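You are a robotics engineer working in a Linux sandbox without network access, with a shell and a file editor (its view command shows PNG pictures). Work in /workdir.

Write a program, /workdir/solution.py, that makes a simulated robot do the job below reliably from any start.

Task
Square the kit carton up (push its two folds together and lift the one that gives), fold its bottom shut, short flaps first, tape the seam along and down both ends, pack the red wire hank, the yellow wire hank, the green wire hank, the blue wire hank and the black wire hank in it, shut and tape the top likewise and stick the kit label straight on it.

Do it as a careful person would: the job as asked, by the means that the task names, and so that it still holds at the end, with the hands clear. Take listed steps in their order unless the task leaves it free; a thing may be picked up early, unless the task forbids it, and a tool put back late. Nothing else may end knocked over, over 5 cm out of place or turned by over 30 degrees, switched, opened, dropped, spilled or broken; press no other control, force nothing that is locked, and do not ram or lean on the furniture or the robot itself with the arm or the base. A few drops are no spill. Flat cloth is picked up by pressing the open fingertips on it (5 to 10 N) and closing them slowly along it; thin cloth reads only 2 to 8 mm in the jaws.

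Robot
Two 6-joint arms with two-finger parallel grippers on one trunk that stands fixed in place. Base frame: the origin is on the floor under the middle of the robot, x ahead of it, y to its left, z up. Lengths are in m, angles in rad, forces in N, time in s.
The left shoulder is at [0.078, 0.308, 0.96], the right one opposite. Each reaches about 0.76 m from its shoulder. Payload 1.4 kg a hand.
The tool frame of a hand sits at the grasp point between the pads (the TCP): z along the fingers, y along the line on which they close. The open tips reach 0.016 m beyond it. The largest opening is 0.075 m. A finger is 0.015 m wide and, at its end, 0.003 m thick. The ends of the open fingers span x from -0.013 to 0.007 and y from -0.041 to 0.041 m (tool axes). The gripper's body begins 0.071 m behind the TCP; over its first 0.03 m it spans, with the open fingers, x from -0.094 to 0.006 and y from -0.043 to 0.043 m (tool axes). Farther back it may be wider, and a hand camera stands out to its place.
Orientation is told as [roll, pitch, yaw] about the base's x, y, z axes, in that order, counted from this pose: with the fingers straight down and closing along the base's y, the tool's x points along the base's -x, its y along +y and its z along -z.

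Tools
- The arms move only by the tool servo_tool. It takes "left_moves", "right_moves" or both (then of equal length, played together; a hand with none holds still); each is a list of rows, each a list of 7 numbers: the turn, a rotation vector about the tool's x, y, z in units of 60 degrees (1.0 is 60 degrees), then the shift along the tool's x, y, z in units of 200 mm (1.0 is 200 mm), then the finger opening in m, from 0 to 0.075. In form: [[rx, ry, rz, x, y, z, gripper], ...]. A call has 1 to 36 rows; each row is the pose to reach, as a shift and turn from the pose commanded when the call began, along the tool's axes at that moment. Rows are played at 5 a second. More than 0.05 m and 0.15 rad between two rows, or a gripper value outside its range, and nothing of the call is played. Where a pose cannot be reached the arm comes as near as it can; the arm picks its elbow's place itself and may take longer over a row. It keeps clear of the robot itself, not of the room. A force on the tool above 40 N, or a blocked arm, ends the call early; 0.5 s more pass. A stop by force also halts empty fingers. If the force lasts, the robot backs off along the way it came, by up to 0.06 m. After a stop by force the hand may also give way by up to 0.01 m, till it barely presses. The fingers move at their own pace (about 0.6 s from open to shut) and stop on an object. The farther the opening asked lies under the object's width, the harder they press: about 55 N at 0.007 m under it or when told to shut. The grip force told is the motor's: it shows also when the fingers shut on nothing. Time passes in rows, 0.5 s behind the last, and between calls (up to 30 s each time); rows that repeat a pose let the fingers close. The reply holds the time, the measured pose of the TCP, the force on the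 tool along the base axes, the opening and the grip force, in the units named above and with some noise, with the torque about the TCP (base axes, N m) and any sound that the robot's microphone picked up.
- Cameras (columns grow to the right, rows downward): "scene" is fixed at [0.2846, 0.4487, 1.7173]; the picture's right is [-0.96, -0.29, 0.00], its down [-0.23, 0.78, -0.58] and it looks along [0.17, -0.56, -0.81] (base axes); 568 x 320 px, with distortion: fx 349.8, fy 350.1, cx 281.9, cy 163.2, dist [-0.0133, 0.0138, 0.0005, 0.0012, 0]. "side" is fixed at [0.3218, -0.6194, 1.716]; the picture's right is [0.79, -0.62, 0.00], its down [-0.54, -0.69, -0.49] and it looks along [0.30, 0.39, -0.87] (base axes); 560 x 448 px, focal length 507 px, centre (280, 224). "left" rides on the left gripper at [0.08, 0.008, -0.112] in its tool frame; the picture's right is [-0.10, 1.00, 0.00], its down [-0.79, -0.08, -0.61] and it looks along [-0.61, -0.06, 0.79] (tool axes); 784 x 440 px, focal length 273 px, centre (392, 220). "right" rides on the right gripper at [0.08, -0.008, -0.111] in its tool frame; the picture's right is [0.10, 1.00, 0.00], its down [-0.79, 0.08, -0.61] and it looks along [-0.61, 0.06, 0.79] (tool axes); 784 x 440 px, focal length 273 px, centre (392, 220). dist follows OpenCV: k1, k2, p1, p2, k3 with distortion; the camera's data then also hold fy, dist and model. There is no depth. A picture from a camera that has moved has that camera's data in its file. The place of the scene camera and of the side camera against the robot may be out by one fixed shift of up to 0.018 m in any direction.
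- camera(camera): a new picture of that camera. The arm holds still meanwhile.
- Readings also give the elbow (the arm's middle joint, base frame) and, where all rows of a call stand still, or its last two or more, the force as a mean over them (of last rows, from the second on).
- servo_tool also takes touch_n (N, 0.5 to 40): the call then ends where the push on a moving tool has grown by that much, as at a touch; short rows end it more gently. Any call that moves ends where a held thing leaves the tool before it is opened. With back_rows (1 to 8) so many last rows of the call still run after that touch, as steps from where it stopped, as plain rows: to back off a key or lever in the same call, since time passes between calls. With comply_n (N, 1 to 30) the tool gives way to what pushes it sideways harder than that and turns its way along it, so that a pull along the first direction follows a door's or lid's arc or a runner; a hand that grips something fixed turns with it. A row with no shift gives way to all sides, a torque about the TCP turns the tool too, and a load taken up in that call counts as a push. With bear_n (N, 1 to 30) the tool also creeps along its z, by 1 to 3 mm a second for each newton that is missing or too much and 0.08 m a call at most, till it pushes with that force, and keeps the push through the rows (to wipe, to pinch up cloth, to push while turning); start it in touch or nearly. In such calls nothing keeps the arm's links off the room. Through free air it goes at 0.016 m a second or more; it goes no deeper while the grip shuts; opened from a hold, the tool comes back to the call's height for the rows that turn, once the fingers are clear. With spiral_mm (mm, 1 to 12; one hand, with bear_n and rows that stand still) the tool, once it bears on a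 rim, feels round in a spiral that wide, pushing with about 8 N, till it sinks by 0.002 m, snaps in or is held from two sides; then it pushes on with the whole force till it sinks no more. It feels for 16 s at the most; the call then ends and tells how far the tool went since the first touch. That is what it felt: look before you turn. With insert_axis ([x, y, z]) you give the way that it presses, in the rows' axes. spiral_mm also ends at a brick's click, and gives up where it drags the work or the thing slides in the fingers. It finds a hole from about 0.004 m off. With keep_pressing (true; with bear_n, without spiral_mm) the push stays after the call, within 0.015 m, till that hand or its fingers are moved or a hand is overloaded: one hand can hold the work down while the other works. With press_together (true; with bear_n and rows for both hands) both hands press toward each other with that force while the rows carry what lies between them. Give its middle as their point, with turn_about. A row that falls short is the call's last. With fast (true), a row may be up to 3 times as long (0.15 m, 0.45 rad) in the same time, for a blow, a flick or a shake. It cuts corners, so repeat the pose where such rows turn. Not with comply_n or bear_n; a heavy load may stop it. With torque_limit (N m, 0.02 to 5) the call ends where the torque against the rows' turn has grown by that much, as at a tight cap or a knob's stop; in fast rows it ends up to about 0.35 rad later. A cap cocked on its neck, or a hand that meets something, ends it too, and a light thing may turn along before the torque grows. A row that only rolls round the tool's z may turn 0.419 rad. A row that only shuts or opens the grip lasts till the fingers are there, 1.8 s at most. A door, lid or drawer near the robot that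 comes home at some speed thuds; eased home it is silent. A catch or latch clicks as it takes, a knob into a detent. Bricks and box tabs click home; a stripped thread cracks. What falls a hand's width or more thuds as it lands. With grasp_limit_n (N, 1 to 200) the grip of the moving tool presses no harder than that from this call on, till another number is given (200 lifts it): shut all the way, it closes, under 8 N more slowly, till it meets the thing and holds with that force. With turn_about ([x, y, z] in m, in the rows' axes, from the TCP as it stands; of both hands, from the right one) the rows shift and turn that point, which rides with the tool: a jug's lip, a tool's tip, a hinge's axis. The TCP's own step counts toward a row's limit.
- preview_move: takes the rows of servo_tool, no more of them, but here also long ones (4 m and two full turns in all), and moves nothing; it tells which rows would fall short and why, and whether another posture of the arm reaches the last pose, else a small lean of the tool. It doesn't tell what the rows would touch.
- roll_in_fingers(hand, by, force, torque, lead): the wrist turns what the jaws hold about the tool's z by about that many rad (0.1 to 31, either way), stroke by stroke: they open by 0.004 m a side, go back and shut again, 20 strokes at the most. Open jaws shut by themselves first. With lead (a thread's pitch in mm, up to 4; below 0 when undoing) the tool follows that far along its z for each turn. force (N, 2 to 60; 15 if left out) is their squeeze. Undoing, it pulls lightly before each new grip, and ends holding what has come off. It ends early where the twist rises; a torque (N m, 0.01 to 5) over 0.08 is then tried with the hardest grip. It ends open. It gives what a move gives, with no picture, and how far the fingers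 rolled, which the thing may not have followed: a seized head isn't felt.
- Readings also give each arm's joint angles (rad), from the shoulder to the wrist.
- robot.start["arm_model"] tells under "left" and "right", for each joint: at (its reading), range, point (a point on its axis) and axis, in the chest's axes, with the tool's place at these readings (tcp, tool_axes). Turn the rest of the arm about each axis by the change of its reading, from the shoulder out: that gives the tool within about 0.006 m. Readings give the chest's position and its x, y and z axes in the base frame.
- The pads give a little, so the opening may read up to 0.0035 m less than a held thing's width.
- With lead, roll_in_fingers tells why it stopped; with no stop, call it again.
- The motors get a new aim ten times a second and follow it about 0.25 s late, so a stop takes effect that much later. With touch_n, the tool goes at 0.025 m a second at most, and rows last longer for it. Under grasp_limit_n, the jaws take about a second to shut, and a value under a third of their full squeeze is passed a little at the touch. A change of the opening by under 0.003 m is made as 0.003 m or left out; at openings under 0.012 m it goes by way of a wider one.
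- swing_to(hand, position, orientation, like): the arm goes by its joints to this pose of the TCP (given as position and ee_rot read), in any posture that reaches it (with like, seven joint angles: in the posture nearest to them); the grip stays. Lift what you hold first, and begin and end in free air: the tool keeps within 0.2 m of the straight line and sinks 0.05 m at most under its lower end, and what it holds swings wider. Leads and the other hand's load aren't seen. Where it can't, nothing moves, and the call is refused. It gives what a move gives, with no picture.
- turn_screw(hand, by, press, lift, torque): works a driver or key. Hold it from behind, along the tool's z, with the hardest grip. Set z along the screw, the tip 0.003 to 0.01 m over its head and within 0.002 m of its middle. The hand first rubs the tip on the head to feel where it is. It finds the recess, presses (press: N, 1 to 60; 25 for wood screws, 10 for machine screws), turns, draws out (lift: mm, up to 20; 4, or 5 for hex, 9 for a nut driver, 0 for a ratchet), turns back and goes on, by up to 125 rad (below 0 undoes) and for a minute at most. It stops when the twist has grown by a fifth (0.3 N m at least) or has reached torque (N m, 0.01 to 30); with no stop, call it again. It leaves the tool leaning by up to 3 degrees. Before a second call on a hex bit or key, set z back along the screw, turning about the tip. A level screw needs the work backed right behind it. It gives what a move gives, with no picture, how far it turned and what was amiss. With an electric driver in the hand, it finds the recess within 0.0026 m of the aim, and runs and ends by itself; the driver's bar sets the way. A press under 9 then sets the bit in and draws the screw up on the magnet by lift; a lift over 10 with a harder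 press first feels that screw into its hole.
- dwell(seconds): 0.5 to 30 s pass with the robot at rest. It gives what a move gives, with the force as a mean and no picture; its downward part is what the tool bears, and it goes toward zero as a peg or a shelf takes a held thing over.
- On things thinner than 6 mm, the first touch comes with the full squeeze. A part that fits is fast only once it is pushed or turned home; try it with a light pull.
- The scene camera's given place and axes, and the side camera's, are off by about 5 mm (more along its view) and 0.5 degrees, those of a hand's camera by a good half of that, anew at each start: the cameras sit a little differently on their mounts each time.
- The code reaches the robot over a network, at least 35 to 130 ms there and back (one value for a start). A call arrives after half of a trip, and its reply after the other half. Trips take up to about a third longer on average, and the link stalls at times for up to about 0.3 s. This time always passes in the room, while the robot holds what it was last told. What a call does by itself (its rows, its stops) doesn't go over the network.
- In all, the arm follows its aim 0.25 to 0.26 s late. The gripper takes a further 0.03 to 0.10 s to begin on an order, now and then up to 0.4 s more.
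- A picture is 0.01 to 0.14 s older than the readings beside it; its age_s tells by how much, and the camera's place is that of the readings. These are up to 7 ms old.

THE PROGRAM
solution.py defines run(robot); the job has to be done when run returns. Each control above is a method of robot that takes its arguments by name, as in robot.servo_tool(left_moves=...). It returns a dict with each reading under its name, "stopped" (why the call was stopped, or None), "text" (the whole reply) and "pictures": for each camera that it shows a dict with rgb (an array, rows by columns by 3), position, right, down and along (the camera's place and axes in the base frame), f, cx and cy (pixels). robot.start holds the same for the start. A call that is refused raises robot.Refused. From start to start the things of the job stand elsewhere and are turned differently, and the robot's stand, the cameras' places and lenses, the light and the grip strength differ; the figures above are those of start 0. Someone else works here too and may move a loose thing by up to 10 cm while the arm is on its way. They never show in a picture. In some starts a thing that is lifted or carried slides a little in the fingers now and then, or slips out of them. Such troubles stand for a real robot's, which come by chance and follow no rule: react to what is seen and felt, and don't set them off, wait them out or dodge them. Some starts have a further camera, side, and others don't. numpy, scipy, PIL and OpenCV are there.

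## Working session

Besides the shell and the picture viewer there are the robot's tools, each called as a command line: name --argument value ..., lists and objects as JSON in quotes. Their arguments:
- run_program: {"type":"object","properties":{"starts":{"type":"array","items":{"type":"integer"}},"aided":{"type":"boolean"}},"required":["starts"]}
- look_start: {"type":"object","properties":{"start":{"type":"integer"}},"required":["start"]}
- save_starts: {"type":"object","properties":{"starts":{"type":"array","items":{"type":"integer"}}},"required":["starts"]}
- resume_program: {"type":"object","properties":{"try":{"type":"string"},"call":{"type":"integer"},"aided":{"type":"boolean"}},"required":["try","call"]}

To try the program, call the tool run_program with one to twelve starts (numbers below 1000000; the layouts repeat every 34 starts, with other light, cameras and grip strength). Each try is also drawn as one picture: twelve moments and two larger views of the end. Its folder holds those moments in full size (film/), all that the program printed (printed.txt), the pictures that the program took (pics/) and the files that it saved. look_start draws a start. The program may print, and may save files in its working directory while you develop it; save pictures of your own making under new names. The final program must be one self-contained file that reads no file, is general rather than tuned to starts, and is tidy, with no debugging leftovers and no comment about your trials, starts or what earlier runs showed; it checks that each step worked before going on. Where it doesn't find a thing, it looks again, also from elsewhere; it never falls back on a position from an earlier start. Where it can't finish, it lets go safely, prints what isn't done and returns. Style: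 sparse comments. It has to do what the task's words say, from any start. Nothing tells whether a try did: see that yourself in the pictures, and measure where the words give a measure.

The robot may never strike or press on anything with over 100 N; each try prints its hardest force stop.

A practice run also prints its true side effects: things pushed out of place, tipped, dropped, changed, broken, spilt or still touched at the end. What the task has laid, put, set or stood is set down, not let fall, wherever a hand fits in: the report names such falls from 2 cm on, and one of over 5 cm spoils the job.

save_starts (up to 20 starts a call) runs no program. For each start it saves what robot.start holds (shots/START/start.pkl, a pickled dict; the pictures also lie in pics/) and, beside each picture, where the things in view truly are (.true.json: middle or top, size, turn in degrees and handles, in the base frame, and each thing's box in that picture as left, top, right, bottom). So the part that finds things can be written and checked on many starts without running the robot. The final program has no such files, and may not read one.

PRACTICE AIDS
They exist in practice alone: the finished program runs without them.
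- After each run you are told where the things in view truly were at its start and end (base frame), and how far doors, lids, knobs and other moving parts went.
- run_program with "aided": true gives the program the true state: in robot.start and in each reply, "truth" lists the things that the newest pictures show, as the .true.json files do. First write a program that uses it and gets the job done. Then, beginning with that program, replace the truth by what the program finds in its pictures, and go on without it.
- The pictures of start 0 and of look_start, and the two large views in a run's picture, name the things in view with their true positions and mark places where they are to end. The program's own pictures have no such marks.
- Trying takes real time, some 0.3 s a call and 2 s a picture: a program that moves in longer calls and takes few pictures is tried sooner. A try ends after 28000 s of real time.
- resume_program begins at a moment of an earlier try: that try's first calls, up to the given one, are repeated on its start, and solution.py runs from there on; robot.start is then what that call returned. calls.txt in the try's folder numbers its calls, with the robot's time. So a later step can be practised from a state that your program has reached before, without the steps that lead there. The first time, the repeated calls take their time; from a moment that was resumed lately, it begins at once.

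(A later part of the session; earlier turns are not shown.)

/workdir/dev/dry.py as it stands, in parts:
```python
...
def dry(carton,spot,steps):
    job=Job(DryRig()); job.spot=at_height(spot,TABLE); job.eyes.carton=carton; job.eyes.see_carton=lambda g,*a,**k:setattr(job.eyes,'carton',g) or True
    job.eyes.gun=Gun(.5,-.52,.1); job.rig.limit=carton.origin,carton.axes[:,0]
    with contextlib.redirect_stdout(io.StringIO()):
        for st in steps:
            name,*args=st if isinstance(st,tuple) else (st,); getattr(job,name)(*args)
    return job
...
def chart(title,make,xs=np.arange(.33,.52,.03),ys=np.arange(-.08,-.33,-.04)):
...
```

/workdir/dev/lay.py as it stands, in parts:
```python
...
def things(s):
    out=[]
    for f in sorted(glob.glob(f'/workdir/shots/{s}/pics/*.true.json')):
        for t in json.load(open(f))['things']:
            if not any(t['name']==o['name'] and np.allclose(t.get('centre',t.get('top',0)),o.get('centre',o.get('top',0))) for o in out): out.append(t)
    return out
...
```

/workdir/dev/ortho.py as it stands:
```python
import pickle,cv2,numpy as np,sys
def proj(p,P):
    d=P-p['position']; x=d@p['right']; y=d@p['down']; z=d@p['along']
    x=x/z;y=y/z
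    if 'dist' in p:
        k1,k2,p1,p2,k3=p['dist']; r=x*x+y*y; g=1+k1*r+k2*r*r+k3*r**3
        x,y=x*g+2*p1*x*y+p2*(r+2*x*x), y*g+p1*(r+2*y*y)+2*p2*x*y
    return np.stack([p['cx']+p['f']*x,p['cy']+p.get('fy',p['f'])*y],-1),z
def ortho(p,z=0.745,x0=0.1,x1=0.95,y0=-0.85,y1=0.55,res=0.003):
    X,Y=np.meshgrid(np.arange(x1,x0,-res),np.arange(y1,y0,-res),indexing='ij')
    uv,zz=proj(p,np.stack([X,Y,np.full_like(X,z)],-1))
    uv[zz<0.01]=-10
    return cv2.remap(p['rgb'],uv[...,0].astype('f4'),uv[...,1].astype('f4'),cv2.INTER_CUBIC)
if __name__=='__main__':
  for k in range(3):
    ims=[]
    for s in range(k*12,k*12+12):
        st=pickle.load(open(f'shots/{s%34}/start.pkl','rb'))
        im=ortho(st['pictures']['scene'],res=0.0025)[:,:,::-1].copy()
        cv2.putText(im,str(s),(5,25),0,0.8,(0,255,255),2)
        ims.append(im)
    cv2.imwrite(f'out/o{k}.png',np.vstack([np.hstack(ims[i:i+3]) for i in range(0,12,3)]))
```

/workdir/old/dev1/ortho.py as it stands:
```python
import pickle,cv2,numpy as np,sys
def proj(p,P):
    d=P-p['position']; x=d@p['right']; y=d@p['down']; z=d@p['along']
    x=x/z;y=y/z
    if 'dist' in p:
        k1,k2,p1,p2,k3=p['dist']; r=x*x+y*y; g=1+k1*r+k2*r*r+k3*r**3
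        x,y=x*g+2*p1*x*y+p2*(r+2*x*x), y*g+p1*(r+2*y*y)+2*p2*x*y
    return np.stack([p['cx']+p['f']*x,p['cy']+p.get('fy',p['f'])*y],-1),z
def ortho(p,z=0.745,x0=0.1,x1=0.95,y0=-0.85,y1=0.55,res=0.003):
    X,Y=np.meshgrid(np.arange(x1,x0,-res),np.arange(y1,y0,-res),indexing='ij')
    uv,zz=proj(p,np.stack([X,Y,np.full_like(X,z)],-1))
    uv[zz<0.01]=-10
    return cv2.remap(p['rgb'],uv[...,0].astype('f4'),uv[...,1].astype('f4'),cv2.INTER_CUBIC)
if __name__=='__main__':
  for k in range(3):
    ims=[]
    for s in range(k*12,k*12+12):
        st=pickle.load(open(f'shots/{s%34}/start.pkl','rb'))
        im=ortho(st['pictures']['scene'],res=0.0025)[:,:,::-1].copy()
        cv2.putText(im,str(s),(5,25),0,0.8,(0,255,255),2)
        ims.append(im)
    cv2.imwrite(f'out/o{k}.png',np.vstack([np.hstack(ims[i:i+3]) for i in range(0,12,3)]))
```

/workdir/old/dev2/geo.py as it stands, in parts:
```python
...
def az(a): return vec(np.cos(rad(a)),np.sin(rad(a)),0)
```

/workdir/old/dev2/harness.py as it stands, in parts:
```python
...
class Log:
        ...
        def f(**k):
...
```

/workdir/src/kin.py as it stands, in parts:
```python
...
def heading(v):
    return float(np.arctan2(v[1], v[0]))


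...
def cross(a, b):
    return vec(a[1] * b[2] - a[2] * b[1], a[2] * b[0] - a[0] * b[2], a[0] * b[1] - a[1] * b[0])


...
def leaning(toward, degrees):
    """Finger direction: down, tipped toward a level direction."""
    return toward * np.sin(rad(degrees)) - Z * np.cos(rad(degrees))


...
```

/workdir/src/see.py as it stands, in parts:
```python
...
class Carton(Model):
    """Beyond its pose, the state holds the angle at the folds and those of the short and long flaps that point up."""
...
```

```bash
cd /workdir; cat dev/harness.py dev/mk.sh dev/dry.py dev/vis.py dev/lay.py dev/lg.sh dev/sheet.py dev/crop.py; grep -n "def hank_grip" -A125 old/dev2/job.py
```

```text
"""Development only: logging, checkpoints."""
import sys; sys.path[:0]=['/workdir/src','/workdir/dev']
import pickle,time,os,glob,json,re,traceback
from job import *
import see,motion,job as jobmod
np.set_printoptions(precision=3,suppress=True,linewidth=200)
STD={'stopped','text','time_s','chest position','chest axes','truth','pictures','taken'}
def short(n): return ''.join(w[0] for w in n.replace('kit carton ','').replace('back','Kack').split()).upper()
def truth_line(tr):
    out=[];ang=[]
    for t in tr or []:
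        if t['name']=='kit carton': out.append(f"C{t['centre']} yaw{t.get('yaw')} tilt{t.get('tilt')}")
        elif 'now' in t: ang.append(f"{short(t['name'])}={t['now']:.0f}") if abs(t['now'])>=0.5 and short(t['name']) not in('KW',) else 0
    return ' '.join(out+sorted(ang))
def tidy(o): return re.sub(r'(?<=\S) +(?=[\d\]-])',' ',o).replace('[ ','[')
def where():
    fs=[f for f in traceback.extract_stack() if f.filename.endswith(('job.py','solution.py'))]
    return f'{fs[-1].name}:{fs[-1].lineno}' if fs else ''
class LogRig(Rig):
    def __init__(s,robot):
        super().__init__(robot); s.n=0; s.last=''; s.truth=robot.start.get('truth'); s.f=open('replies.pkl','wb'); s.seen=list(s.truth or [])
    def call(s,name,**k):
        s.n+=1
        try: r=super().call(name,**k)
        except s.robot.Refused as e:
            print(f'#{s.n} {name} REFUSED',e); raise
        pickle.dump((s.n,name,k,{a:b for a,b in r.items() if a!='pictures'},{h.side:dict(vars(h)) for h in s.hands}),s.f); s.f.flush()
        if r.get('truth'):
            s.truth=r['truth']; s.seen=[t for t in s.seen if t['name'] not in [u['name'] for u in s.truth]]+s.truth
        if name=='camera':
            p=r['pictures'][k['camera']]
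            cv2.imwrite(f"c{s.n:03d}_{k['camera']}.jpg",p['rgb'][:,:,::-1],[1,97])
            pickle.dump({a:b for a,b in p.items() if a!='rgb'},open(f"c{s.n:03d}_{k['camera']}.pkl",'wb'))
            o=f"#{s.n} cam {k['camera']}"
        else: o=f"#{s.n} t{r.get('time_s')} {where()} "+('' if name=='servo_tool' else name)
        for H in s.hands:
            h=H.side
            if (h+'_moves' in k or k.get('hand')==h or name=='dwell') and h+'_position' in r:
                o+=f" {h[0].upper()}{H.pos} F{H.force.round()} o{H.opening} e{((H.pos-H.p)*1000).round().astype(int)}{np.degrees(log_rot(H.rot@H.R.T)).round().astype(int)}"
        ex={a:b for a,b in r.items() if a not in STD and not a.startswith(('left_','right_')) and 'joints allow' not in a and a!='stops so far'}
        if r.get('stopped'): o+=f" STOP {r['stopped']}"
        if ex: o+=f" {ex}"
        tl=truth_line(r.get('truth'))
        if tl and tl!=s.last: o+='\n      '+tl; s.last=tl
        print(tidy(o),flush=True); return r
def T(rig,name): return [t for t in rig.truth or [] if name in t['name']]
class Keep(pickle.Pickler):
    def persistent_id(s,o): return 'rig' if isinstance(o,Rig) else 'eyes' if isinstance(o,Eyes) else o.side if isinstance(o,Hand) else None
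def save(job):
    rig=job.rig
    Keep(open(f'ck{rig.n}.pkl','wb')).dump((rig.n,rig.heard,[vars(h) for h in rig.hands],{k:v for k,v in vars(job.eyes).items() if k!='views'},vars(job))); print('CHECKPOINT',rig.n)
def restore(job,ck):
    rig=job.rig
    class Take(pickle.Unpickler):
        def persistent_load(s,k): return {'rig':rig,'eyes':job.eyes,'left':rig.left,'right':rig.right}[k]
    rig.n,rig.heard,hands,eyes,own=Take(open(sorted(glob.glob(f'/workdir/runs/{ck[0]}*/ck{ck[1]}.pkl'))[0],'rb')).load()
    for h,d in zip(rig.hands,hands): vars(h).update(d)
    vars(job.eyes).update(eyes); vars(job).update(own)
def play(robot,steps,ck=None,make=LogRig):
    if make is LogRig: sys.stdout=open('log.txt','w',buffering=1)
    job=Job(make(robot))
    if ck: restore(job,ck)
    for st in steps:
        name,*args=st if isinstance(st,tuple) else (st,); print('==',getattr(name,'__name__',name),*args)
        try: (name(job,*args) if callable(name) else getattr(job,name)(*args))
        except Exception as e:
            print(traceback.format_exc()[-900:]); print('FAILED',repr(e),file=sys.__stdout__); break
        save(job)
    return job
def report(job):
    E=job.eyes; th=job.rig.seen; o=''
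    HK=[vec(*t['centre']) for t in th if 'hank' in t['name']]
    if HK: o+='hk '+' '.join(f"{c[:3]}{min(((p-h)[:2]*1000 for h in HK),key=norm).round().astype(int)}" for c,p in E.hanks.items())
    for t in th:
        a=rad(t.get('yaw',0)); u=az(a)
        if t['name']=='kit carton' and E.carton.rest=='lying': m,p=E.carton,vec(*t['centre'])+.0715*u
        elif 'gun' in t['name']: m,p=E.gun,vec(*t['centre'])+.0345*u+.008*cross(Z,u)
        elif t['name']=='kit label': m,p,a=E.label,vec(*t['centre']),a+np.pi/2
        else: continue
        o+=f" {type(m).__name__}{(((m.state[:3]-p)@turn(Z,a))[:2]*1000).round().astype(int)}{np.degrees(wrap(m.state[2]-a)):.1f}"
    print(tidy(o))
#!/bin/bash
# mk.sh RUN CALL "steps" [-]  (RUN = s: from the start); extra code on stdin if the last arg is -
cd /workdir
{ echo "import sys; sys.path.insert(0,'/workdir/dev')"; echo "from harness import *"
  [ "${@: -1}" = - ] && cat
  echo "def run(robot):"
  if [ "$1" = s ]; then echo "    play(robot,[$2])"; else echo "    play(robot,[$3],ck=('$1',$2))"; fi; } > solution.py
python -c "import solution" && python -m pyflakes src/job.py 2>/dev/null | grep -v "import \*\|may be undefined"; true
"""Ideal robot and eyes: reach and clearance of the steps."""
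from geo import *
import types,io,contextlib
ST=pickle.load(open('/workdir/shots/20/start.pkl','rb'))
class DryRig(Rig):
    def __init__(s):
        super().__init__(types.SimpleNamespace(start=ST)); s.poses=[]; s.limit=None
        for h in s.hands: h.p=h.pos=vec(.3,.3*h.sign,1.02); h.R=h.rot=DOWN
    def call(s,*a,**k): return {}
    def settle(s,*a,**k): pass
    def travel(s,paths,**k): return s.move(paths,joint=True)
    def move(s,paths,joint=False,**k):
        w=where()
        for i in range(max(map(len,paths.values()))):
            cur={h:(h.p,h.R,h.g,0) for h in s.hands}
            nxt={h:(*(o if n is None else n for o,n in zip(cur[h],paths[h][i][:3])),0) if h in paths and i<len(paths[h]) else cur[h] for h in cur}
            far=max(steps_between(cur[h],nxt[h],.08,.5) for h in cur)>1
            for t in((.5,1) if far and not joint else (1,)):
                b={h:blend(cur[h],nxt[h],t)[:3] for h in cur}; b={h:(p,h.arm.eased(p,R),g) if h in paths else (p,R,g) for h,(p,R,g) in b.items()}
                s.poses.append((w,{h.side:b[h] for h in b},{h.side:(h.arm.ik(*b[h][:2])[1],np.degrees(norm(log_rot(b[h][1].T@blend(cur[h],nxt[h],t)[1])))) for h in paths}))
            for h in paths:
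                h.p,h.R=b[h][:2]; h.g=h.opening=nxt[h][2]; h.pos,h.rot=h.p,h.R
                if s.limit and h.side=='left' and 'squeeze' in w:
                    c,u=s.limit; h.pos=h.pos-u*max(0,(tip_of(h)-c)@u+.172)
        return True
def dry(carton,spot,steps):
    job=Job(DryRig()); job.spot=at_height(spot,TABLE); job.eyes.carton=carton; job.eyes.see_carton=lambda g,*a,**k:setattr(job.eyes,'carton',g) or True
    job.eyes.gun=Gun(.5,-.52,.1); job.rig.limit=carton.origin,carton.axes[:,0]
    with contextlib.redirect_stdout(io.StringIO()):
        for st in steps:
            name,*args=st if isinstance(st,tuple) else (st,); getattr(job,name)(*args)
    return job
def worst(job,side=None):
    m=[(v[0],v[1],w,h) for w,b,ms in job.rig.poses for h,v in ms.items() if side in(None,h)]
    return min(m)[0],max(x[1] for x in m),min(m)[2:],max(m,key=lambda x:x[1])[2:]
def chart(title,make,xs=np.arange(.33,.52,.03),ys=np.arange(-.08,-.33,-.04)):
    print(title,' y:',ys.round(2)); why={}
    for x in xs[::-1]:
        o=f'{x:.2f} '
        for y in ys:
            m,e,w,w2=worst(make(vec(x,y,TABLE))); o+=f' {m*100:4.0f}/{e:<3.0f}'
            if m<0: why[w]=why.get(w,0)+1
        print(o)
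    print(why)
def detail(job,below=.03):
    for w,b,ms in job.rig.poses:
        for h,(m,e) in ms.items():
            if m<below or e>8: print('  ',w,h,b[h][0],Arm(h).ik(*b[h][:2])[0].round(2),round(m,2),round(e))
import sys; sys.path.insert(0,'/workdir/src')
from see import *
import pickle,glob,os,json
np.set_printoptions(precision=3,suppress=True,linewidth=200)
def load(f): return dict(pickle.load(open(f[:-3]+'pkl','rb')),rgb=cv2.imread(f)[:,:,::-1])
def replies(run):
    f=open(sorted(glob.glob(f'/workdir/runs/{run}*'))[0]+'/replies.pkl','rb')
    while True:
        try: yield pickle.load(f)
        except EOFError: return
def overlay(V,rgb,models,size=390,pad=1.35,wire=True):
    P=np.vstack([p for m in models for p in m.parts(m.state)]); uv=V.project(P); lo,hi=np.clip(uv.min(0),0,V.size),np.clip(uv.max(0),0,V.size); c=(lo+hi)/2; k=size/max((hi-lo).max()*pad,40)
    M=np.array([[k,0,size/2-k*c[0]],[0,k,size/2-k*c[1]]]); im=cv2.warpAffine(cv2.convertScaleAbs(rgb[:,:,::-1],alpha=190/V.tint[2]),M,(size,size),flags=cv2.INTER_CUBIC)
    px=lambda q:np.clip((q-c)*k*16+size*8,-1e6,1e6).round().astype('i4')
    for m in models:
        if wire:
            for p in m.parts(m.state): cv2.polylines(im,[cv2.convexHull(px(V.project(p)))],True,(255,80,0),1,16,4)
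        for e in m.outline(V,3)[1]: cv2.circle(im,tuple(map(int,px(e))),20,(0,255,0),-1,16,4)
    cv2.putText(im,getattr(V,'tag',V.name),(3,14),0,.5,(0,255,255),1); return im
def grid(ims,cols=4,name='a'):
    ims=list(ims)
    while len(ims)%cols: ims.append(ims[0]*0)
    cv2.imwrite(f'/workdir/out/{name}.png',np.vstack([np.hstack(ims[i:i+cols]) for i in range(0,len(ims),cols)]))
def survey_views(run):
    """eyes and views of a run's survey, from its first checkpoint"""
    import harness,types
    d=sorted(glob.glob(f'/workdir/runs/{run}*'))[0]; s=int(d.split('start')[-1])
    st=pickle.load(open(f'/workdir/shots/{s%34}/start.pkl','rb')); job=harness.Job(Rig(types.SimpleNamespace(start=st)))
    n=min(int(os.path.basename(f)[2:-4]) for f in glob.glob(d+'/ck*.pkl')); harness.restore(job,(run,n))
    rs={r[0]:r for r in replies(run)}; shots=[(k,p,0) for k,p in st['pictures'].items()] if s<34 else []
    for f in sorted(glob.glob(d+'/c[0-9]*.jpg')):
        k=int(os.path.basename(f)[1:4]); c=f.split('_')[-1][:-4]
        if k<=n: shots.append((c,load(f),BACKLASH*np.sign(rs[k][4][c]['slack']) if c in SIDES else 0))
    return job,shots,[job.eyes.view(*sh) for sh in shots]
def top(a): 
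    a=np.asarray(a,'f4'); a=a if a.ndim==3 else np.dstack([a]*3)
    return cv2.resize(np.clip(a[::-1,::-1]*255,0,255).astype('u1'),None,fx=1.5,fy=1.5,interpolation=0)
import json,glob,numpy as np,cv2,pickle,sys
sys.path.insert(0,'/workdir/dev')
from ortho import ortho
def things(s):
    out=[]
    for f in sorted(glob.glob(f'/workdir/shots/{s}/pics/*.true.json')):
        for t in json.load(open(f))['things']:
            if not any(t['name']==o['name'] and np.allclose(t.get('centre',t.get('top',0)),o.get('centre',o.get('top',0))) for o in out): out.append(t)
    return out
if __name__=='__main__':
  for k,rng in enumerate((range(0,18),range(18,34))):
    ims=[]
    for s in rng:
        st=pickle.load(open(f'/workdir/shots/{s}/start.pkl','rb')); res=0.004
        P=st['pictures']; im=ortho(P['scene'],x0=0.12,x1=0.92,y0=-0.8,y1=0.6,res=res)
        for n in('side','right'):
            if n in P:
                o=ortho(P[n],x0=0.12,x1=0.92,y0=-0.8,y1=0.6,res=res); m=im.sum(2)==0; im[m]=o[m]
        im=im[:,:,::-1].copy(); px=lambda x,y:(int((0.6-y)/res),int((0.92-x)/res))
        for t in things(s):
            if 'hank' in t['name']: cv2.circle(im,px(*t['centre'][:2]),9,(255,0,255),1)
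        cv2.drawMarker(im,px(0.44,-0.15),(0,0,255),0,12); cv2.drawMarker(im,px(0.44,0),(255,0,0),0,8)
        cv2.putText(im,str(s)+('s' if 'side' in P else ''),(3,18),0,0.6,(0,255,255),2); ims.append(im)
    while len(ims)%4: ims.append(ims[0]*0)
    cv2.imwrite(f'/workdir/out/l{k}.png',np.vstack([np.hstack(ims[i:i+4]) for i in range(0,len(ims),4)]))
#!/bin/bash
cd /workdir; d=$(ls -d runs/${2:-}* | tail -1); echo $d; cat $d/log.txt | sed 's/ o0.0 / /g; s/{.stops so far.*//; s/STOP stopped in row/STOP/; s/\([^0-9]\)0\.\([0-9]\)/\1.\2/g; s/\. / /g; s/\.\]/]/g; s/the force on the tool passed its limit/force/; s/the arm was blocked.*/blocked/' | cut -c1-${1:-190} | head -${H:-70}
import sys,cv2,numpy as np,glob,os
# sheet.py run cols scale n1 n2 ...   (hand pictures are turned upright)
run=sorted(glob.glob(f'/workdir/runs/{sys.argv[1]}*'))[-1]; cols=int(sys.argv[2]); sc=float(sys.argv[3])
sel=sys.argv[4:]
fs=sorted(glob.glob(run+'/c*.jpg'),key=lambda f:int(os.path.basename(f)[1:].split('_')[0]))
def ok(f):
    b=os.path.basename(f); n=int(b[1:].split('_')[0])
    cams=[s for s in sel if s.isalpha()]; nums=[s for s in sel if not s.isalpha()]
    if cams and not any(c in b for c in cams): return False
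    if not nums: return True
    for s in nums:
        a=s.split('-')
        if int(a[0])<=n<=int(a[-1]): return True
ims=[]
for f in filter(ok,fs):
    im=cv2.imread(f)
    if 'left' in f or 'right' in f: im=im[::-1,::-1]
    m=np.percentile(im,97); im=(np.clip(im/max(m,60),0,1.1)**0.8*225).astype('u1')
    k=min(784/im.shape[1],440/im.shape[0])*sc
    im=cv2.resize(im,None,fx=k,fy=k,interpolation=cv2.INTER_AREA if k<1 else cv2.INTER_CUBIC)
    cv2.putText(im,os.path.basename(f)[1:-4],(4,16),0,0.55,(0,255,255),1); ims.append(im)
H=max(i.shape[0] for i in ims);W=max(i.shape[1] for i in ims)
ims=[cv2.copyMakeBorder(i,0,H-i.shape[0],0,W-i.shape[1],0) for i in ims]
while len(ims)%cols: ims.append(ims[0]*0)
cv2.imwrite('/workdir/out/a.png',np.vstack([np.hstack(ims[i:i+cols]) for i in range(0,len(ims),cols)]))
print(run,len(ims))
import sys,cv2,numpy as np,glob,os,pickle
from ortho import proj
# crop.py run x y z half_m cols [numbers|cams] : pictures cut round a point
run=sorted(glob.glob(f'/workdir/runs/{sys.argv[1]}*'))[-1]; P=np.array(sys.argv[2:5],float); half=float(sys.argv[5]); cols=int(sys.argv[6]); sel=sys.argv[7:]
fs=sorted(glob.glob(run+'/c*.jpg'),key=lambda f:int(os.path.basename(f)[1:].split('_')[0])); ims=[]; S=min(500,1560//cols)
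cams=[s for s in sel if s.isalpha()]; nums=[s.split('-') for s in sel if not s.isalpha()]
for f in fs:
    b=os.path.basename(f); n=int(b[1:].split('_')[0])
    if cams and not any(c in b for c in cams) or nums and not any(int(a[0])<=n<=int(a[-1]) for a in nums): continue
    p=pickle.load(open(f[:-3]+'pkl','rb')); im=cv2.imread(f); al=P-p['position']; d=np.linalg.norm(al); al/=d
    r=np.cross(al,[0,0,1.]); r/=np.linalg.norm(r); dn=np.cross(al,r); g=np.linspace(-half,half,S)
    uv,z=proj(p,P+g[None,:,None]*r+g[:,None,None]*dn); uv[z<0.01]=-9
    o=cv2.remap(im,uv[...,0].astype('f4'),uv[...,1].astype('f4'),cv2.INTER_CUBIC); o=(np.clip(o/max(np.percentile(o,97),60),0,1.1)**0.8*225).astype('u1')
    cv2.putText(o,b[1:-4],(4,16),0,0.55,(0,255,255),1); ims.append(o)
while len(ims)%cols: ims.append(ims[0]*0)
cv2.imwrite('/workdir/out/a.png',np.vstack([np.hstack(ims[i:i+cols]) for i in range(0,len(ims),cols)]))
298:    def hank_grip(self, hand, p, blocks):
299-        """The hand's pose across a hank at p that keeps clearest of the blocks."""
300-        options = []
301-        for yaw in np.radians(np.arange(-105, 106, 15)):
302-            R = tool_axes(-Z, x=-turn(Z, yaw) @ outward(hand, p))
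303-            at = vec(*p[:2], TABLE + 0.018)
304-            R = eased(hand.side, at, R, most=0.78, spare=0.08)
305-            at[2] = TABLE + 0.004 - min(((hand_points(0.075) @ R.T)[:, 2]).min(), -0.008)
306-            if ik(hand.side, at, R)[1] > 0 and abs(R[2, 1]) < 0.13 and at[2] < TABLE + 0.024:
307-                at = vec(*p[:2], at[2]) - (at[2] - TABLE - 0.011) * R[:, 2] * (1, 1, 0) * 0.5 + 0.003 * R[:, 0] * (1, 1, 0)
308-                room = clearance(at + hand_points(0.075) @ R.T, blocks)
309-                options.append((min(room, 0.025) - 0.004 * abs(yaw), at, R))
310-        return max(options, key=lambda o: o[0]) if options else None
311-
312-    def hover(self, hand, at, R, g=None):
313-        """Come from above to 6 cm short of that pose."""
314-        self.rig.travel({hand: [(vec(*hand.p[:2], max(hand.p[2], 0.96)), None, None), (vec(*(at - 0.15 * R[:, 2])[:2], 0.96), R, g)]})
315-        self.rig.move({hand: [(at - 0.06 * R[:, 2], R, g)]})
316-        self.rig.settle(hand)
317-
318-    def withdraw(self, hand):
319-        at, R = hand.p, hand.R
320-        self.rig.move({hand: [(at + 0.02 * Z - 0.02 * R[:, 2], R, None), (vec(*(at - 0.15 * R[:, 2])[:2], 0.96), R, None)]})
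321-
322-    def take_hank(self, hand, p, blocks):
323-        rig = self.rig
324-        room, at, R = self.hank_grip(hand, p, blocks)
325-        print('grip room', room)
326-        self.hover(hand, at, R, OPEN)
327-        rig.go(hand, at, step=0.015)
328-        rig.go(hand, g=0, hold=3)
329-        self.withdraw(hand)
330-        return hand.opening > 0.03
331-
332-    def lay_hank(self, hand, p, blocks):
333-        room, at, R = self.hank_grip(hand, p, blocks)
334-        self.hover(hand, at, R)
335-        self.rig.go(hand, at + 0.003 * Z, step=0.012)
336-        self.rig.go(hand, g=hand.opening + 0.015, hold=2)
337-        self.withdraw(hand)
338-
339-    def shift_hank(self, near, to):
340-        hanks = self.eyes.hanks()
341-        c, along = self.eyes.upright()
342-        p = min(hanks, key=lambda h: norm(h - near))
343-        blocks = [block(h, TABLE + 0.026, radius=0.026) for h in hanks if h is not p] + self.eyes.fixtures()
344-        blocks += [block(c, TABLE + 0.165, along, (0.104, 0.074))]
345-        self.take_hank(self.left, p, blocks)
346-        self.lay_hank(self.left, to, blocks)
347-
348-    def put_in(self, hand, c, along, a, side, height):
349-        rig = self.rig
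350-        across = side * np.cross(Z, along)
351-        slot = vec(*c[:2], TABLE + height) + a * along
352-        R = tool_axes(-Z + 0.04 * across + (0.1 + 3 * a) * along, x=across)
353-        up = lambda h: h * Z - h * 0.6 * R[:, 2] * (1, 1, 0)
354-        way = [tip(slot + 0.01 * across + up(0.2 - height), R), tip(slot + 0.015 * across + up(0.135 - height), R),
355-               tip(slot + 0.033 * across + up(0.085 - height), R), tip(slot + 0.035 * across, R)]
356-        rig.travel({hand: way[:1]})
357-        rig.settle(hand)
358-        rig.move({hand: way[1:]}, step=0.015)
359-        self.eyes.note('scene')
360-        rig.go(hand, g=hand.opening + 0.009, hold=2)
361-        rig.move({hand: way[2::-1]}, step=0.025)
362-
363-    def pack(self):
364-        L = self.left
365-        self.rig.travel({self.right: [(vec(0.3, -0.38, 1.02), DOWN, OPEN)]})
366-        for a, side, height in ((0.029, -1, 0.036), (-0.029, -1, 0.034), (0.029, 1, 0.036), (-0.029, 1, 0.034), (0, -1, 0.04))[:4]:
367-            c, along = self.eyes.upright()
368-            hanks = [h for h in self.eyes.hanks() if norm((h - c)[:2]) > 0.1]
369-            p = min(hanks, key=lambda h: norm(h - vec(0.06, 0.3, 0.75)))
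370-            blocks = [block(h, TABLE + 0.026, radius=0.026) for h in hanks if h is not p] + self.eyes.fixtures()
371-            self.take_hank(L, p, blocks + [block(c, TABLE + 0.165, along, (0.104, 0.074))])
372-            self.put_in(L, c, -along, a, side, height)
373-
374-    def carry_box(self, spot, yaw, hinge):
375-        """Take the box by the flap at its right or far right end and set it down at that spot and turn."""
376-        rig, R = self.rig, self.right
377-        c, along = self.eyes.upright()
378-        grip = vec(*c[:2], hinge + 0.055) - (LONG / 2 + 0.002) * along
379-        hold = tool_axes(-Z, y=along)
380-        turning = turn(Z, rad(yaw) - np.arctan2(along[1], along[0]))
381-        end = vec(*spot[:2], grip[2]) - (LONG / 2 + 0.002) * az(yaw)
382-        rig.travel({R: [(grip + 0.06 * Z, hold, 0.05)]})
383-        rig.move({R: [(grip, None, None)]})
384-        rig.move({R: [(None, None, 0)]}, hold=4)
385-        rig.move({R: [(grip + 0.008 * Z, None, None), (end + 0.008 * Z, turning @ hold, None), (end, None, None)]})
386-        rig.move({R: [(None, None, 0.04)]}, hold=3)
387-        rig.move({R: [(end + 0.06 * Z, None, None)]})
```

```bash
cd /workdir; cat dev/geo.py | head -53; cat > dev/t25.py <<'E'
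from lay import *
for s in range(34):
    th=things(s); f=lambda n:[t for t in th if n in t['name']]
    c=[t for t in th if t['name']=='kit carton'][0]; g=f('gun')[0]; l=[t for t in th if t['name']=='kit label'][0]; lf=f('leaflet')
    fd=f('feeder')
    r=lambda p:f"{p[0]*100:.0f},{p[1]*100:.0f}"
    u=np.array([np.cos(np.radians(c['yaw'])),np.sin(np.radians(c['yaw']))])
    print(s,'C',r(np.array(c['centre'][:2])+.0715*u),round(c['yaw']),'G',r(g['centre']),round(g['yaw']),'L',r(l['centre']),round(l['yaw']),'lf',r(lf[0].get('centre',lf[0].get('top'))) if lf else '','H',' '.join(r(t['centre']) for t in f('hank')))
print(set(t['name'] for s in range(34) for t in things(s)))
E
cd dev; python t25.py
```

```text
"""Development only: rough shapes for clearance checks and drawings."""
from harness import *
from scipy.spatial import cKDTree
import cv2
def boxpts(lo,hi,d=0.008):
    g=[np.linspace(a,b,max(2,int((b-a)/d)+2)) for a,b in zip(lo,hi)]
    P=np.stack(np.meshgrid(*g,indexing='ij'),-1).reshape(-1,3)
    return P[((np.abs(P-lo)<1e-9)|(np.abs(P-hi)<1e-9)).any(1)]
def cyl(a,b,r,d=0.01):
    a,b=np.array(a,float),np.array(b,float); R=tool_axes(b-a,y=vec(.3,.5,.81))
    ang=np.linspace(0,6.283,max(6,int(6.283*r/d)),endpoint=False)
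    ring=(R[:,:2]@np.array([np.cos(ang),np.sin(ang)])).T
    return np.vstack([a+(b-a)*t+r*ring for t in np.linspace(0,1,int(norm(b-a)/d)+2)]+[e+r*k*ring for e in(a,b) for k in(.1,.55)])
def fingers(g):
    out=[]
    for z in np.linspace(0.016,-0.071,12):
        k=(0.016-z)/0.087; th=min(0.031,0.003+0.033*k); xl=-0.011-0.07*k
        for s in(-1,1):
            for x in np.linspace(xl,0.006,int((0.006-xl)/0.008)+2):
                out+=[(x,s*g/2,z),(x,s*(g/2+th),z)]
    return np.array(out)
BODY=np.vstack([boxpts(vec(-.094,-.045,-.10),vec(.006,.045,-.071)),cyl((-.044,0,-.1),(-.044,0,-.195),.031),
   boxpts(vec(-.022,-.024,-.026),vec(.022,.024,0))@turn(Y,-0.658).T+vec(.08,0,-.112),cyl((-.02,0,-.125),(.07,0,-.123),.009)])
def hand_pts(side,p,R,g=0,arm=True,finger=True):
    P=[p+BODY@R.T]+([p+fingers(g or 0)@R.T] if finger else [])
    if arm:
        q,m=Arm(side).ik(p,R); pts,_=Arm(side).chain(q); ax=(R@turn(Z,-q[5]))[:,0]
        P+=[cyl(pts[3]-0.035*ax,pts[3]+0.05*ax,.031,.015),cyl(pts[3],pts[2],.032,.015),cyl(pts[2],pts[1],.032,.02),cyl(pts[1],pts[0],.035,.02)]
    return np.vstack(P)
def gap(A,B): return float(cKDTree(A).query(B)[0].min())
def quad(a,u,v,d=0.008):
    return np.array([a+u*i+v*j for i in np.linspace(0,1,int(norm(u)/d)+2) for j in np.linspace(0,1,int(norm(v)/d)+2)])
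def carton_pts(c,s,short=(0,0),long=(0,0),depth=0.16,up=Z,walls=True):
    w=np.cross(up,s); P=[]
    for e,a,b in zip((-1,1),short,long):
        if walls: P+=[quad(c+e*.1*s-.07*w,.14*w,-depth*up),quad(c+e*.07*w-.1*s,.2*s,-depth*up)]
        if a is not None: P.append(quad(c+e*.1*s-.068*w,.136*w,.07*(up*np.cos(rad(a))-e*s*np.sin(rad(a)))))
        if b is not None: P.append(quad(c+e*.07*w-.098*s,.196*s,.07*(up*np.cos(rad(b))-e*w*np.sin(rad(b)))))
    return np.vstack(P)
def draw(rows,c,s=X,size=380,span=0.62,name='/workdir/out/g.png'):
    """rows: list of lists of point sets; three views each"""
    w=np.cross(Z,s); cols=[(60,120,190),(220,80,0),(0,0,220),(0,150,0),(120,120,120),(200,0,200)]; out=[]
    for sets in rows:
        ims=[]
        for a,b in((-Y,X),(s,Z),(-w,Z)):
            im=np.full((size,size,3),255,'u1')
            for P,col in zip(sets,cols):
                uv=np.c_[(P-c)@a,-(P-c)@b]/span*size+size/2
                for x,y in uv.astype(int): cv2.circle(im,(x,y),1,col,-1)
            if b is Z: yy=int((c[2]-TABLE)/span*size+size/2); cv2.line(im,(0,yy),(size,yy),(0,0,0))
            cv2.rectangle(im,(0,0),(size-1,size-1),(0,0,0)); ims.append(im)
        out.append(np.vstack(ims))
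    cv2.imwrite(name,np.hstack(out))Traceback (most recent call last):
  File "/workdir/dev/t25.py", line 4, in <module>
    c=[t for t in th if t['name']=='kit carton'][0]; g=f('gun')[0]; l=[t for t in th if t['name']=='kit label'][0]; lf=f('leaflet')
                                                       ~~~~~~~~^^^
IndexError: list index out of range
```

View /workdir/out/l0.png

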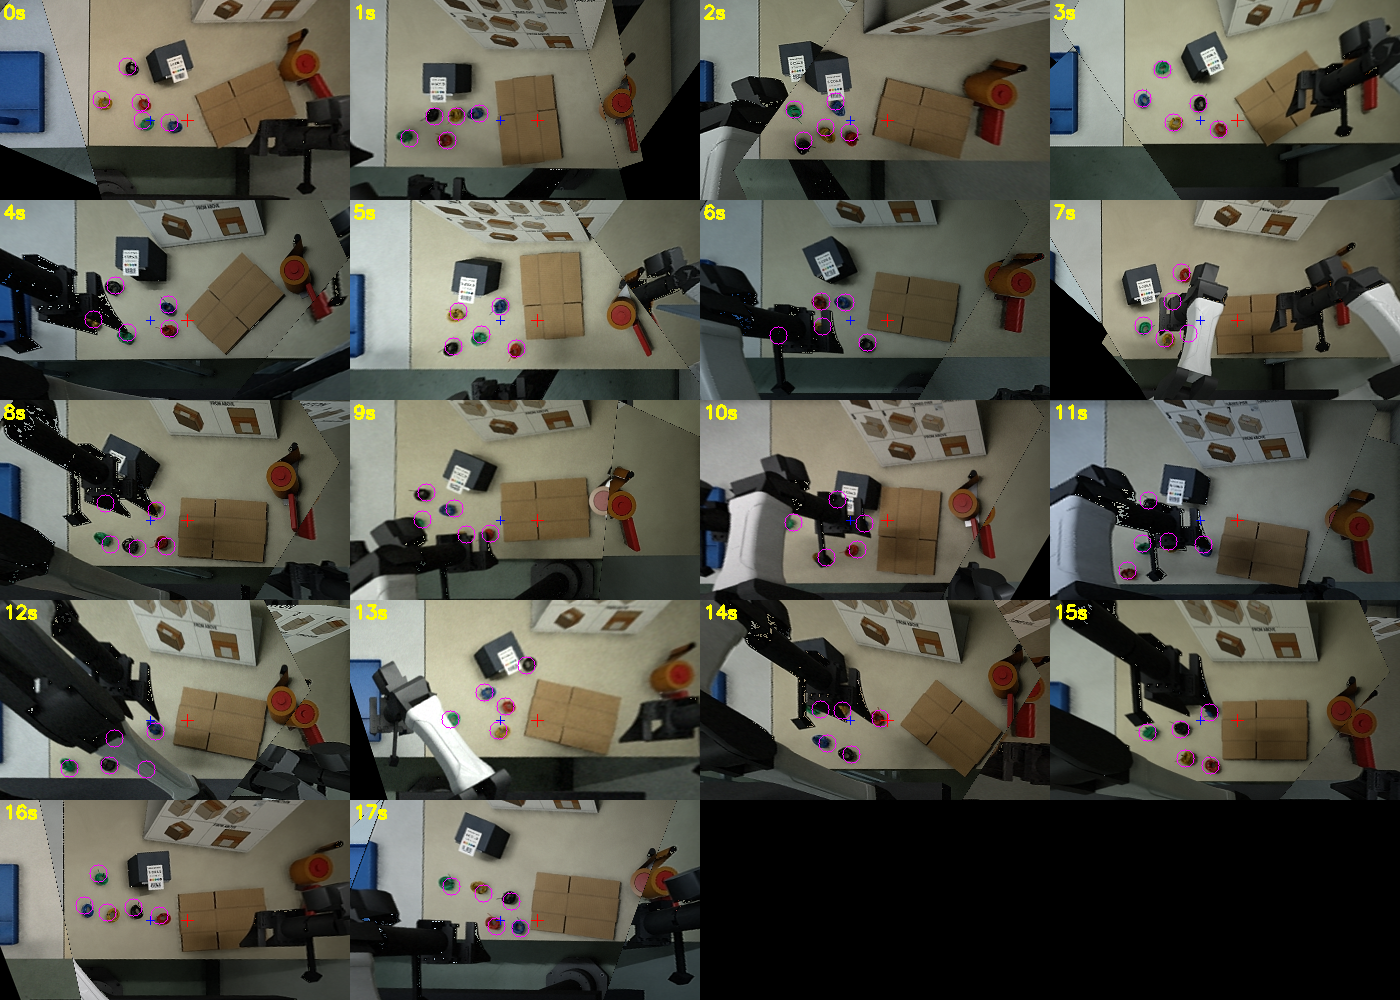

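```bash
cd /workdir; cat > dev/t25.py <<'E'
from lay import *
r=lambda p:f"{p[0]*100:.0f},{p[1]*100:.0f}"
for s in range(34):
    th=things(s); f=lambda n:[t for t in th if n in t['name']]
    o=f'{s} '
    for c in [t for t in th if t['name']=='kit carton'][:1]:
        u=np.array([np.cos(np.radians(c['yaw'])),np.sin(np.radians(c['yaw']))]); o+=f"C {r(np.array(c['centre'][:2])+.0715*u)} {round(c['yaw'])}"
    for g in f('gun')[:1]: o+=f" G {r(g['centre'])} {round(g['yaw'])}"
    for l in [t for t in th if t['name']=='kit label'][:1]: o+=f" L {r(l['centre'])} {round(l['yaw'])+90}"
    print(o,'H',' '.join(r(t['centre']) for t in f('hank')))
print(set(t['name'] for s in range(34) for t in things(s)))
print([t for t in things(20) if 'hank' in t['name']][0]); print([t for t in things(20) if 'label' in t['name']])
E
cd dev; python t25.py
```

```text
0 C 52,-37 -66 L 63,-6 18 H 51,4 52,19 44,3 43,-8 66,9
1  L 56,17 0 H 36,21 46,17 37,36 46,8 46,26
2 C 47,-28 -104 L 62,12 7 H 39,0 41,10 48,22 51,6 36,19
3 C 52,-34 -57 L 63,-1 25 H 40,-7 43,11 64,15 52,23 50,1
4 C 51,-34 -45 L 62,-1 -2 H 41,-8 44,23 39,9 50,-7 58,14
5 C 54,-21 4 L 59,6 -8 H 32,-7 47,17 38,8 50,-0 33,19
6 C 50,-25 -99 L 63,3 25 H 52,12 42,11 38,28 51,2 35,-7
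7 C 43,-22 -88 L 54,24 13 H 63,7 36,14 42,23 38,5 52,11
8 C 39,-30 -93 L 58,4 -25 H 34,-7 48,-2 34,16 51,18 33,5
9 C 49,-19 -86 L 60,10 -24 H 39,4 38,14 44,31 49,18 55,29
10 C 41,-25 -5 L 51,-7 -9 H 32,-3 29,9 43,22 42,-6 52,5
11 C 33,-24 -100 L 54,5 -8 H 24,29 36,13 35,23 34,-2 52,21
12 C 42,-27 -101 L 52,20 -34 H 37,14 24,2 24,32 39,-2 26,16
13 C 46,-28 -104 L 64,2 27 H 50,-2 40,0 44,20 55,6 66,-11
14 C 41,-41 -129 L 60,6 9 H 45,-12 48,3 48,12 35,9 30,-0
15 C 40,-25 -90 L 51,7 0 H 26,-4 29,6 39,21 47,-4 40,8
16 C 45,-28 -86 L 60,3 4 H 46,-4 47,17 63,21 50,26 49,7
17 C 49,-31 -96 L 70,5 -21 H 42,2 55,7 57,19 41,-8 51,-4
18 C 49,-36 -101 L 64,-14 7 H 38,18 43,-3 40,8 50,-13 54,8
19 C 50,-30 -76 L 60,13 -7 H 40,-3 52,17 40,8 55,-1 37,22
20 C 51,-20 -83 L 60,13 -6 H 65,-3 38,32 45,22 30,-1 44,10
21 C 36,-18 -88 L 59,22 -17 H 32,5 36,35 46,29 49,13 37,22
22 C 51,-23 -120 L 72,10 28 H 51,32 72,-4 43,22 56,13 46,11
23 C 42,-30 -88 L 57,7 -6 H 28,-6 60,-13 35,13 36,-4 47,14
24 C 54,-26 -78 L 63,0 6 H 37,-6 68,16 53,2 38,7 49,15
25 C 51,-20 -7 L 60,27 -25 H 42,12 37,20 46,35 53,12 50,26
26 C 45,-30 -80 L 52,6 -10 H 32,-5 40,7 28,23 43,-4 29,12
27 C 42,-22 -98 L 54,9 4 H 28,16 28,8 33,27 41,5 30,0
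28 C 44,-24 -100 L 58,10 -8 H 40,3 31,10 42,28 48,-0 50,16
29 C 49,-25 -101 L 60,15 13 H 39,-1 46,19 38,11 51,-0 65,-1
30 C 46,-14 -59 L 55,11 -1 H 27,7 38,24 50,25 35,15 28,31
31 C 46,-18 -115 L 54,9 -4 H 30,-3 33,14 36,33 44,12 49,27
32 C 41,-38 -88 L 58,-4 -28 H 41,-15 30,20 42,-2 44,12 31,-8
33 C 36,-17 -79 L 48,20 -24 H 31,8 31,35 30,19 53,4 40,24
{'kit carton left bottom flap', 'kit carton', 'kit carton left wall', 'kit carton inside', 'kit label', 'kit carton right wall', 'label feeder', 'kit carton front bottom flap', 'kit carton right top flap', 'tote', 'kit carton back wall', 'kit carton back top flap', 'kit carton left top flap', 'kit carton right bottom flap', 'kit carton back bottom flap', 'kit carton front top flap', 'wire hank'}
{'name': 'wire hank', 'centre': [0.654, -0.028, 0.753], 'size': [0.05, 0.061, 0.026], 'yaw': -131.0, 'tilt': 0, 'foot_top_z': [0.74, 0.766]}
[{'name': 'kit label', 'centre': [0.598, 0.134, 0.815], 'size': [0.056, 0.09, 0.0], 'yaw': -96.0, 'tilt': 0, 'foot_top_z': [0.814, 0.816], 'box': [366, 279, 401, 312]}]
```

```bash
cd /workdir/dev; cat > t26.py <<'E'
from dry import *
for rest in ('inverted','upright'):
  for d in (0,10,20):
    def make(p):
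        yaw=heading(p-vec(.06,-.3,0))-rad(d)
        return dry(Carton(rest,p,yaw,short=87),p,['fold_long','take_gun','tape'])
    chart(f'{rest} radial-{d}',make,xs=np.arange(.40,.51,.02),ys=np.arange(-.08,-.29,-.04))
E
python t26.py
```

```text
inverted radial-0  y: [-0.08 -0.12 -0.16 -0.2  -0.24 -0.28]
0.50   -63/25   -53/25   -44/25   -38/25   -33/25   -31/25 
0.48   -52/25   -41/25   -32/25   -25/25   -28/25   -31/25 
0.46   -41/25   -30/25   -28/25   -35/25   -40/25   -41/25 
0.44   -30/25   -31/25   -40/25   -45/25   -49/25   -50/25 
0.42   -30/25   -41/25   -48/25   -53/25   -56/24   -58/23 
0.40   -40/25   -49/25   -55/24   -59/23   -62/22   -64/22 
{('tape:260', 'right'): 13, ('tape:266', 'right'): 23}
inverted radial-10  y: [-0.08 -0.12 -0.16 -0.2  -0.24 -0.28]
0.50   -33/25   -22/25   -14/25    -7/25    -3/25    -1/25 
0.48   -22/25   -11/25    -2/25     3/25     3/23     3/23 
0.46   -11/25     0/25     3/23    -4/19   -12/25   -16/25 
0.44    -0/25     3/22   -12/25   -24/21   -32/14   -35/15 
0.42     3/23   -14/24   -30/15   -41/13   -47/11   -49/11 
0.40   -12/25   -32/14   -45/13   -53/11   -57/23   -59/25 
{('tape:260', 'right'): 11, ('tape:263', 'right'): 18}
inverted radial-20  y: [-0.08 -0.12 -0.16 -0.2  -0.24 -0.28]
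0.50    -1/25     3/23     3/19     3/16     3/23   -20/25 
0.48     3/23     4/18     3/14     4/11     3/19    -8/25 
0.46     3/18     3/14     4/9      3/7      3/15     4/25 
0.44     4/14     3/8      5/6      3/3      3/11     3/22 
0.42     3/9      4/5      6/3     -4/2    -28/9    -40/18 
0.40     5/6      3/3    -20/5    -54/25   -66/25   -66/25 
{('tape:260', 'right'): 1, ('fold_pair:175', 'left'): 2, ('tape:263', 'right'): 7}
upright radial-0  y: [-0.08 -0.12 -0.16 -0.2  -0.24 -0.28]
0.50   -42/25   -30/25   -21/25   -14/25    -9/25    -7/25 
0.48   -29/25   -18/25    -9/25    -1/25    -1/25    -4/24 
0.46   -18/25    -6/25    -1/25    -8/22   -13/19   -14/18 
0.44    -6/25    -4/24   -12/21   -18/17   -21/15   -23/15 
0.42    -3/25   -14/18   -21/16   -26/14   -29/13   -31/11 
0.40   -12/21   -21/15   -28/13   -32/11   -35/10   -37/9  
{('tape:257', 'right'): 2, ('tape:260', 'right'): 11, ('tape:266', 'right'): 23}
upright radial-10  y: [-0.08 -0.12 -0.16 -0.2  -0.24 -0.28]
0.50   -12/25    -1/25     3/23     3/19     3/17     3/23 
0.48     0/25     3/22     3/17     4/14     3/11     3/18 
0.46     4/22     3/16     3/11     4/8      3/6      3/15 
0.44     4/16     3/10     3/6      3/5     -0/13    -4/10 
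0.42     3/10     4/6      1/15    -9/3    -14/1    -17/7  
0.40     3/6     -0/13   -13/1    -20/24   -25/25   -28/25 
{('tape:257', 'right'): 2, ('tape:263', 'right'): 7, ('tape:266', 'right'): 3}
upright radial-20  y: [-0.08 -0.12 -0.16 -0.2  -0.24 -0.28]
0.50     3/18     1/13    -3/8     -5/7     -6/17    -7/25 
0.48     0/13    -4/7     -6/3     -8/3     -8/13    -8/24 
0.46    -4/7     -7/2     -8/0     -8/0     -8/9     -7/19 
0.44    -7/2     -8/0     -8/0     -6/0     -5/5     -4/16 
0.42    -8/0     -8/0     -5/0     -2/0     -4/21    -3/25 
0.40    -8/0     -5/0     -4/22    -2/25    -8/25    -9/25 
{('tape:264', 'right'): 27, ('tape:263', 'right'): 5, ('tape:265', 'right'): 1}
```

```bash
cd /workdir/dev; cat > t26.py <<'E'
from dry import *
A=Arm('right')
def pose(c,s,along,up,tilt):
    e1, e2 = leaning(s, tilt), leaning(s, tilt + 90)
    G=np.column_stack([e1, e2, cross(e1, e2)])
    return c + along * s + (0.012 + up) * Z - G @ (ROLLER - GRIP), G @ GUN_HAND
KEY=[(0.128,.02,25),(0.128,-.06,12),(.112,-.018,12),(.115,.012,20),(.085,0,25),(.03,0,30),(-.085,0,48),(-.112,-.03,50),(-.112,-.085,50),(-.112,-.085,38),(-.135,-.08,38),(-.135,.03,30)]
for z in (.904,.836):
  print('z',z)
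  for x in (.50,.48,.46,.44,.42):
    o=f'{x} '
    for y in (-.08,-.12,-.16,-.2,-.24):
        c=vec(x,y,z); rd=heading(c-A.base)
        r=[(min((A.ik(*pose(c,az(rd-rad(d)),*k))[1],i) for i,k in enumerate(KEY)),d) for d in range(0,44,2)]
        (m,i),d=max(r); ok=[d for (m,i),d in r if m>0.02]
        o+=f' {m*100:3.0f}@{d:<2} k{i:<2}{(ok[0],ok[-1]) if ok else "":}'.ljust(22)
    print(o)
for z,d in((.904,24),(.836,12)):
  c=vec(.45,-.14,z); s=az(heading(c-A.base)-rad(d))
  for k in KEY: q,m=A.ik(*pose(c,s,*k)); print(k,q.round(2),round(m,2))
E
python t26.py
```

```text
z 0.904
0.5  -16@36 k11            -11@34 k11             -6@32 k10             -5@30 k2              -1@30 k2            
0.48  -11@34 k11             -6@32 k10              0@30 k2               1@28 k2               5@28 k2 (28, 28)   
0.46   -6@32 k10              1@30 k10              5@28 k2 (28, 28)      9@28 k8 (26, 28)     11@26 k8 (26, 28)   
0.44    1@30 k10              7@28 k2 (28, 28)     10@26 k2 (26, 28)      7@24 k2 (24, 28)      9@24 k8 (22, 24)   
0.42    6@28 k2 (28, 28)     11@26 k8 (24, 28)      9@24 k2 (24, 24)      6@22 k2 (22, 24)      8@22 k2 (22, 24)   
z 0.836
0.5   -4@30 k2              -6@26 k8              -9@22 k2              -8@20 k2              -6@20 k8            
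0.48   -7@26 k8              -7@22 k8              -6@20 k8              -7@18 k2              -3@18 k8            
0.46   -7@22 k8              -6@18 k2              -3@18 k8               4@16 k8 (16, 16)      5@16 k8 (16, 16)   
0.44   -6@18 k2              -3@18 k8               5@16 k8 (16, 16)      7@16 k8 (14, 16)     10@14 k2 (12, 16)   
0.42   -3@18 k8               5@16 k8 (16, 16)      9@14 k2 (14, 16)     10@16 k8 (14, 18)      6@18 k8 (16, 18)   
(0.128, 0.02, 25) [ 0.01  0.54  0.95  1.17 -0.85  1.63] 0.26
(0.128, -0.06, 12) [ 0.01  0.99  0.42  1.48 -0.86  1.63] 0.02
(0.112, -0.018, 12) [ 0.01  0.99  0.24  1.65 -0.86  1.63] -0.12
(0.115, 0.012, 20) [ 0.01  0.64  0.78  1.32 -0.86  1.63] 0.15
(0.085, 0, 25) [ 0.02  0.32  1.36  0.98 -0.85  1.63] 0.43
(0.03, 0, 30) [ 0.03 -0.01  1.79  0.78 -0.84  1.65] 0.41
(-0.085, 0, 48) [ 0.12 -0.89  2.53  0.57 -0.76  1.71] 0.35
(-0.112, -0.03, 50) [ 0.17 -1.13  2.71  0.56 -0.71  1.74] 0.32
(-0.112, -0.085, 50) [ 0.17 -1.19  2.94  0.4  -0.71  1.74] 0.12
(-0.112, -0.085, 38) [ 0.1  -0.79  2.7   0.46 -0.79  1.72] 0.34
(-0.135, -0.08, 38) [ 0.13 -0.94  2.71  0.58 -0.77  1.75] 0.31
(-0.135, 0.03, 30) [ 0.09 -0.63  2.09  1.04 -0.81  1.72] 0.34
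(0.128, 0.02, 25) [ 0.04  0.72  0.91  1.24 -0.92  1.35] 0.23
(0.128, -0.06, 12) [ 0.05  1.23  0.24  1.61 -0.89  1.37] -0.1
(0.112, -0.018, 12) [ 0.05  1.15  0.24  1.7  -0.89  1.37] -0.17
(0.115, 0.012, 20) [ 0.04  0.83  0.72  1.41 -0.91  1.36] 0.12
(0.085, 0, 25) [ 0.02  0.51  1.33  1.05 -0.93  1.33] 0.48
(0.03, 0, 30) [-0.01  0.21  1.79  0.86 -0.95  1.28] 0.59
(-0.085, 0, 48) [-0.24 -0.48  2.55  0.78 -1.11  0.92] 0.43
(-0.112, -0.03, 50) [-0.34 -0.51  2.71  0.84 -1.14  0.68] 0.34
(-0.112, -0.085, 50) [-0.34 -0.31  2.87  0.48 -1.14  0.68] 0.18
(-0.112, -0.085, 38) [-0.21 -0.25  2.66  0.59 -1.03  0.95] 0.39
(-0.135, -0.08, 38) [-0.27 -0.34  2.69  0.74 -1.04  0.83] 0.37
(-0.135, 0.03, 30) [-0.19 -0.35  2.17  1.28 -0.98  0.98] 0.26
```

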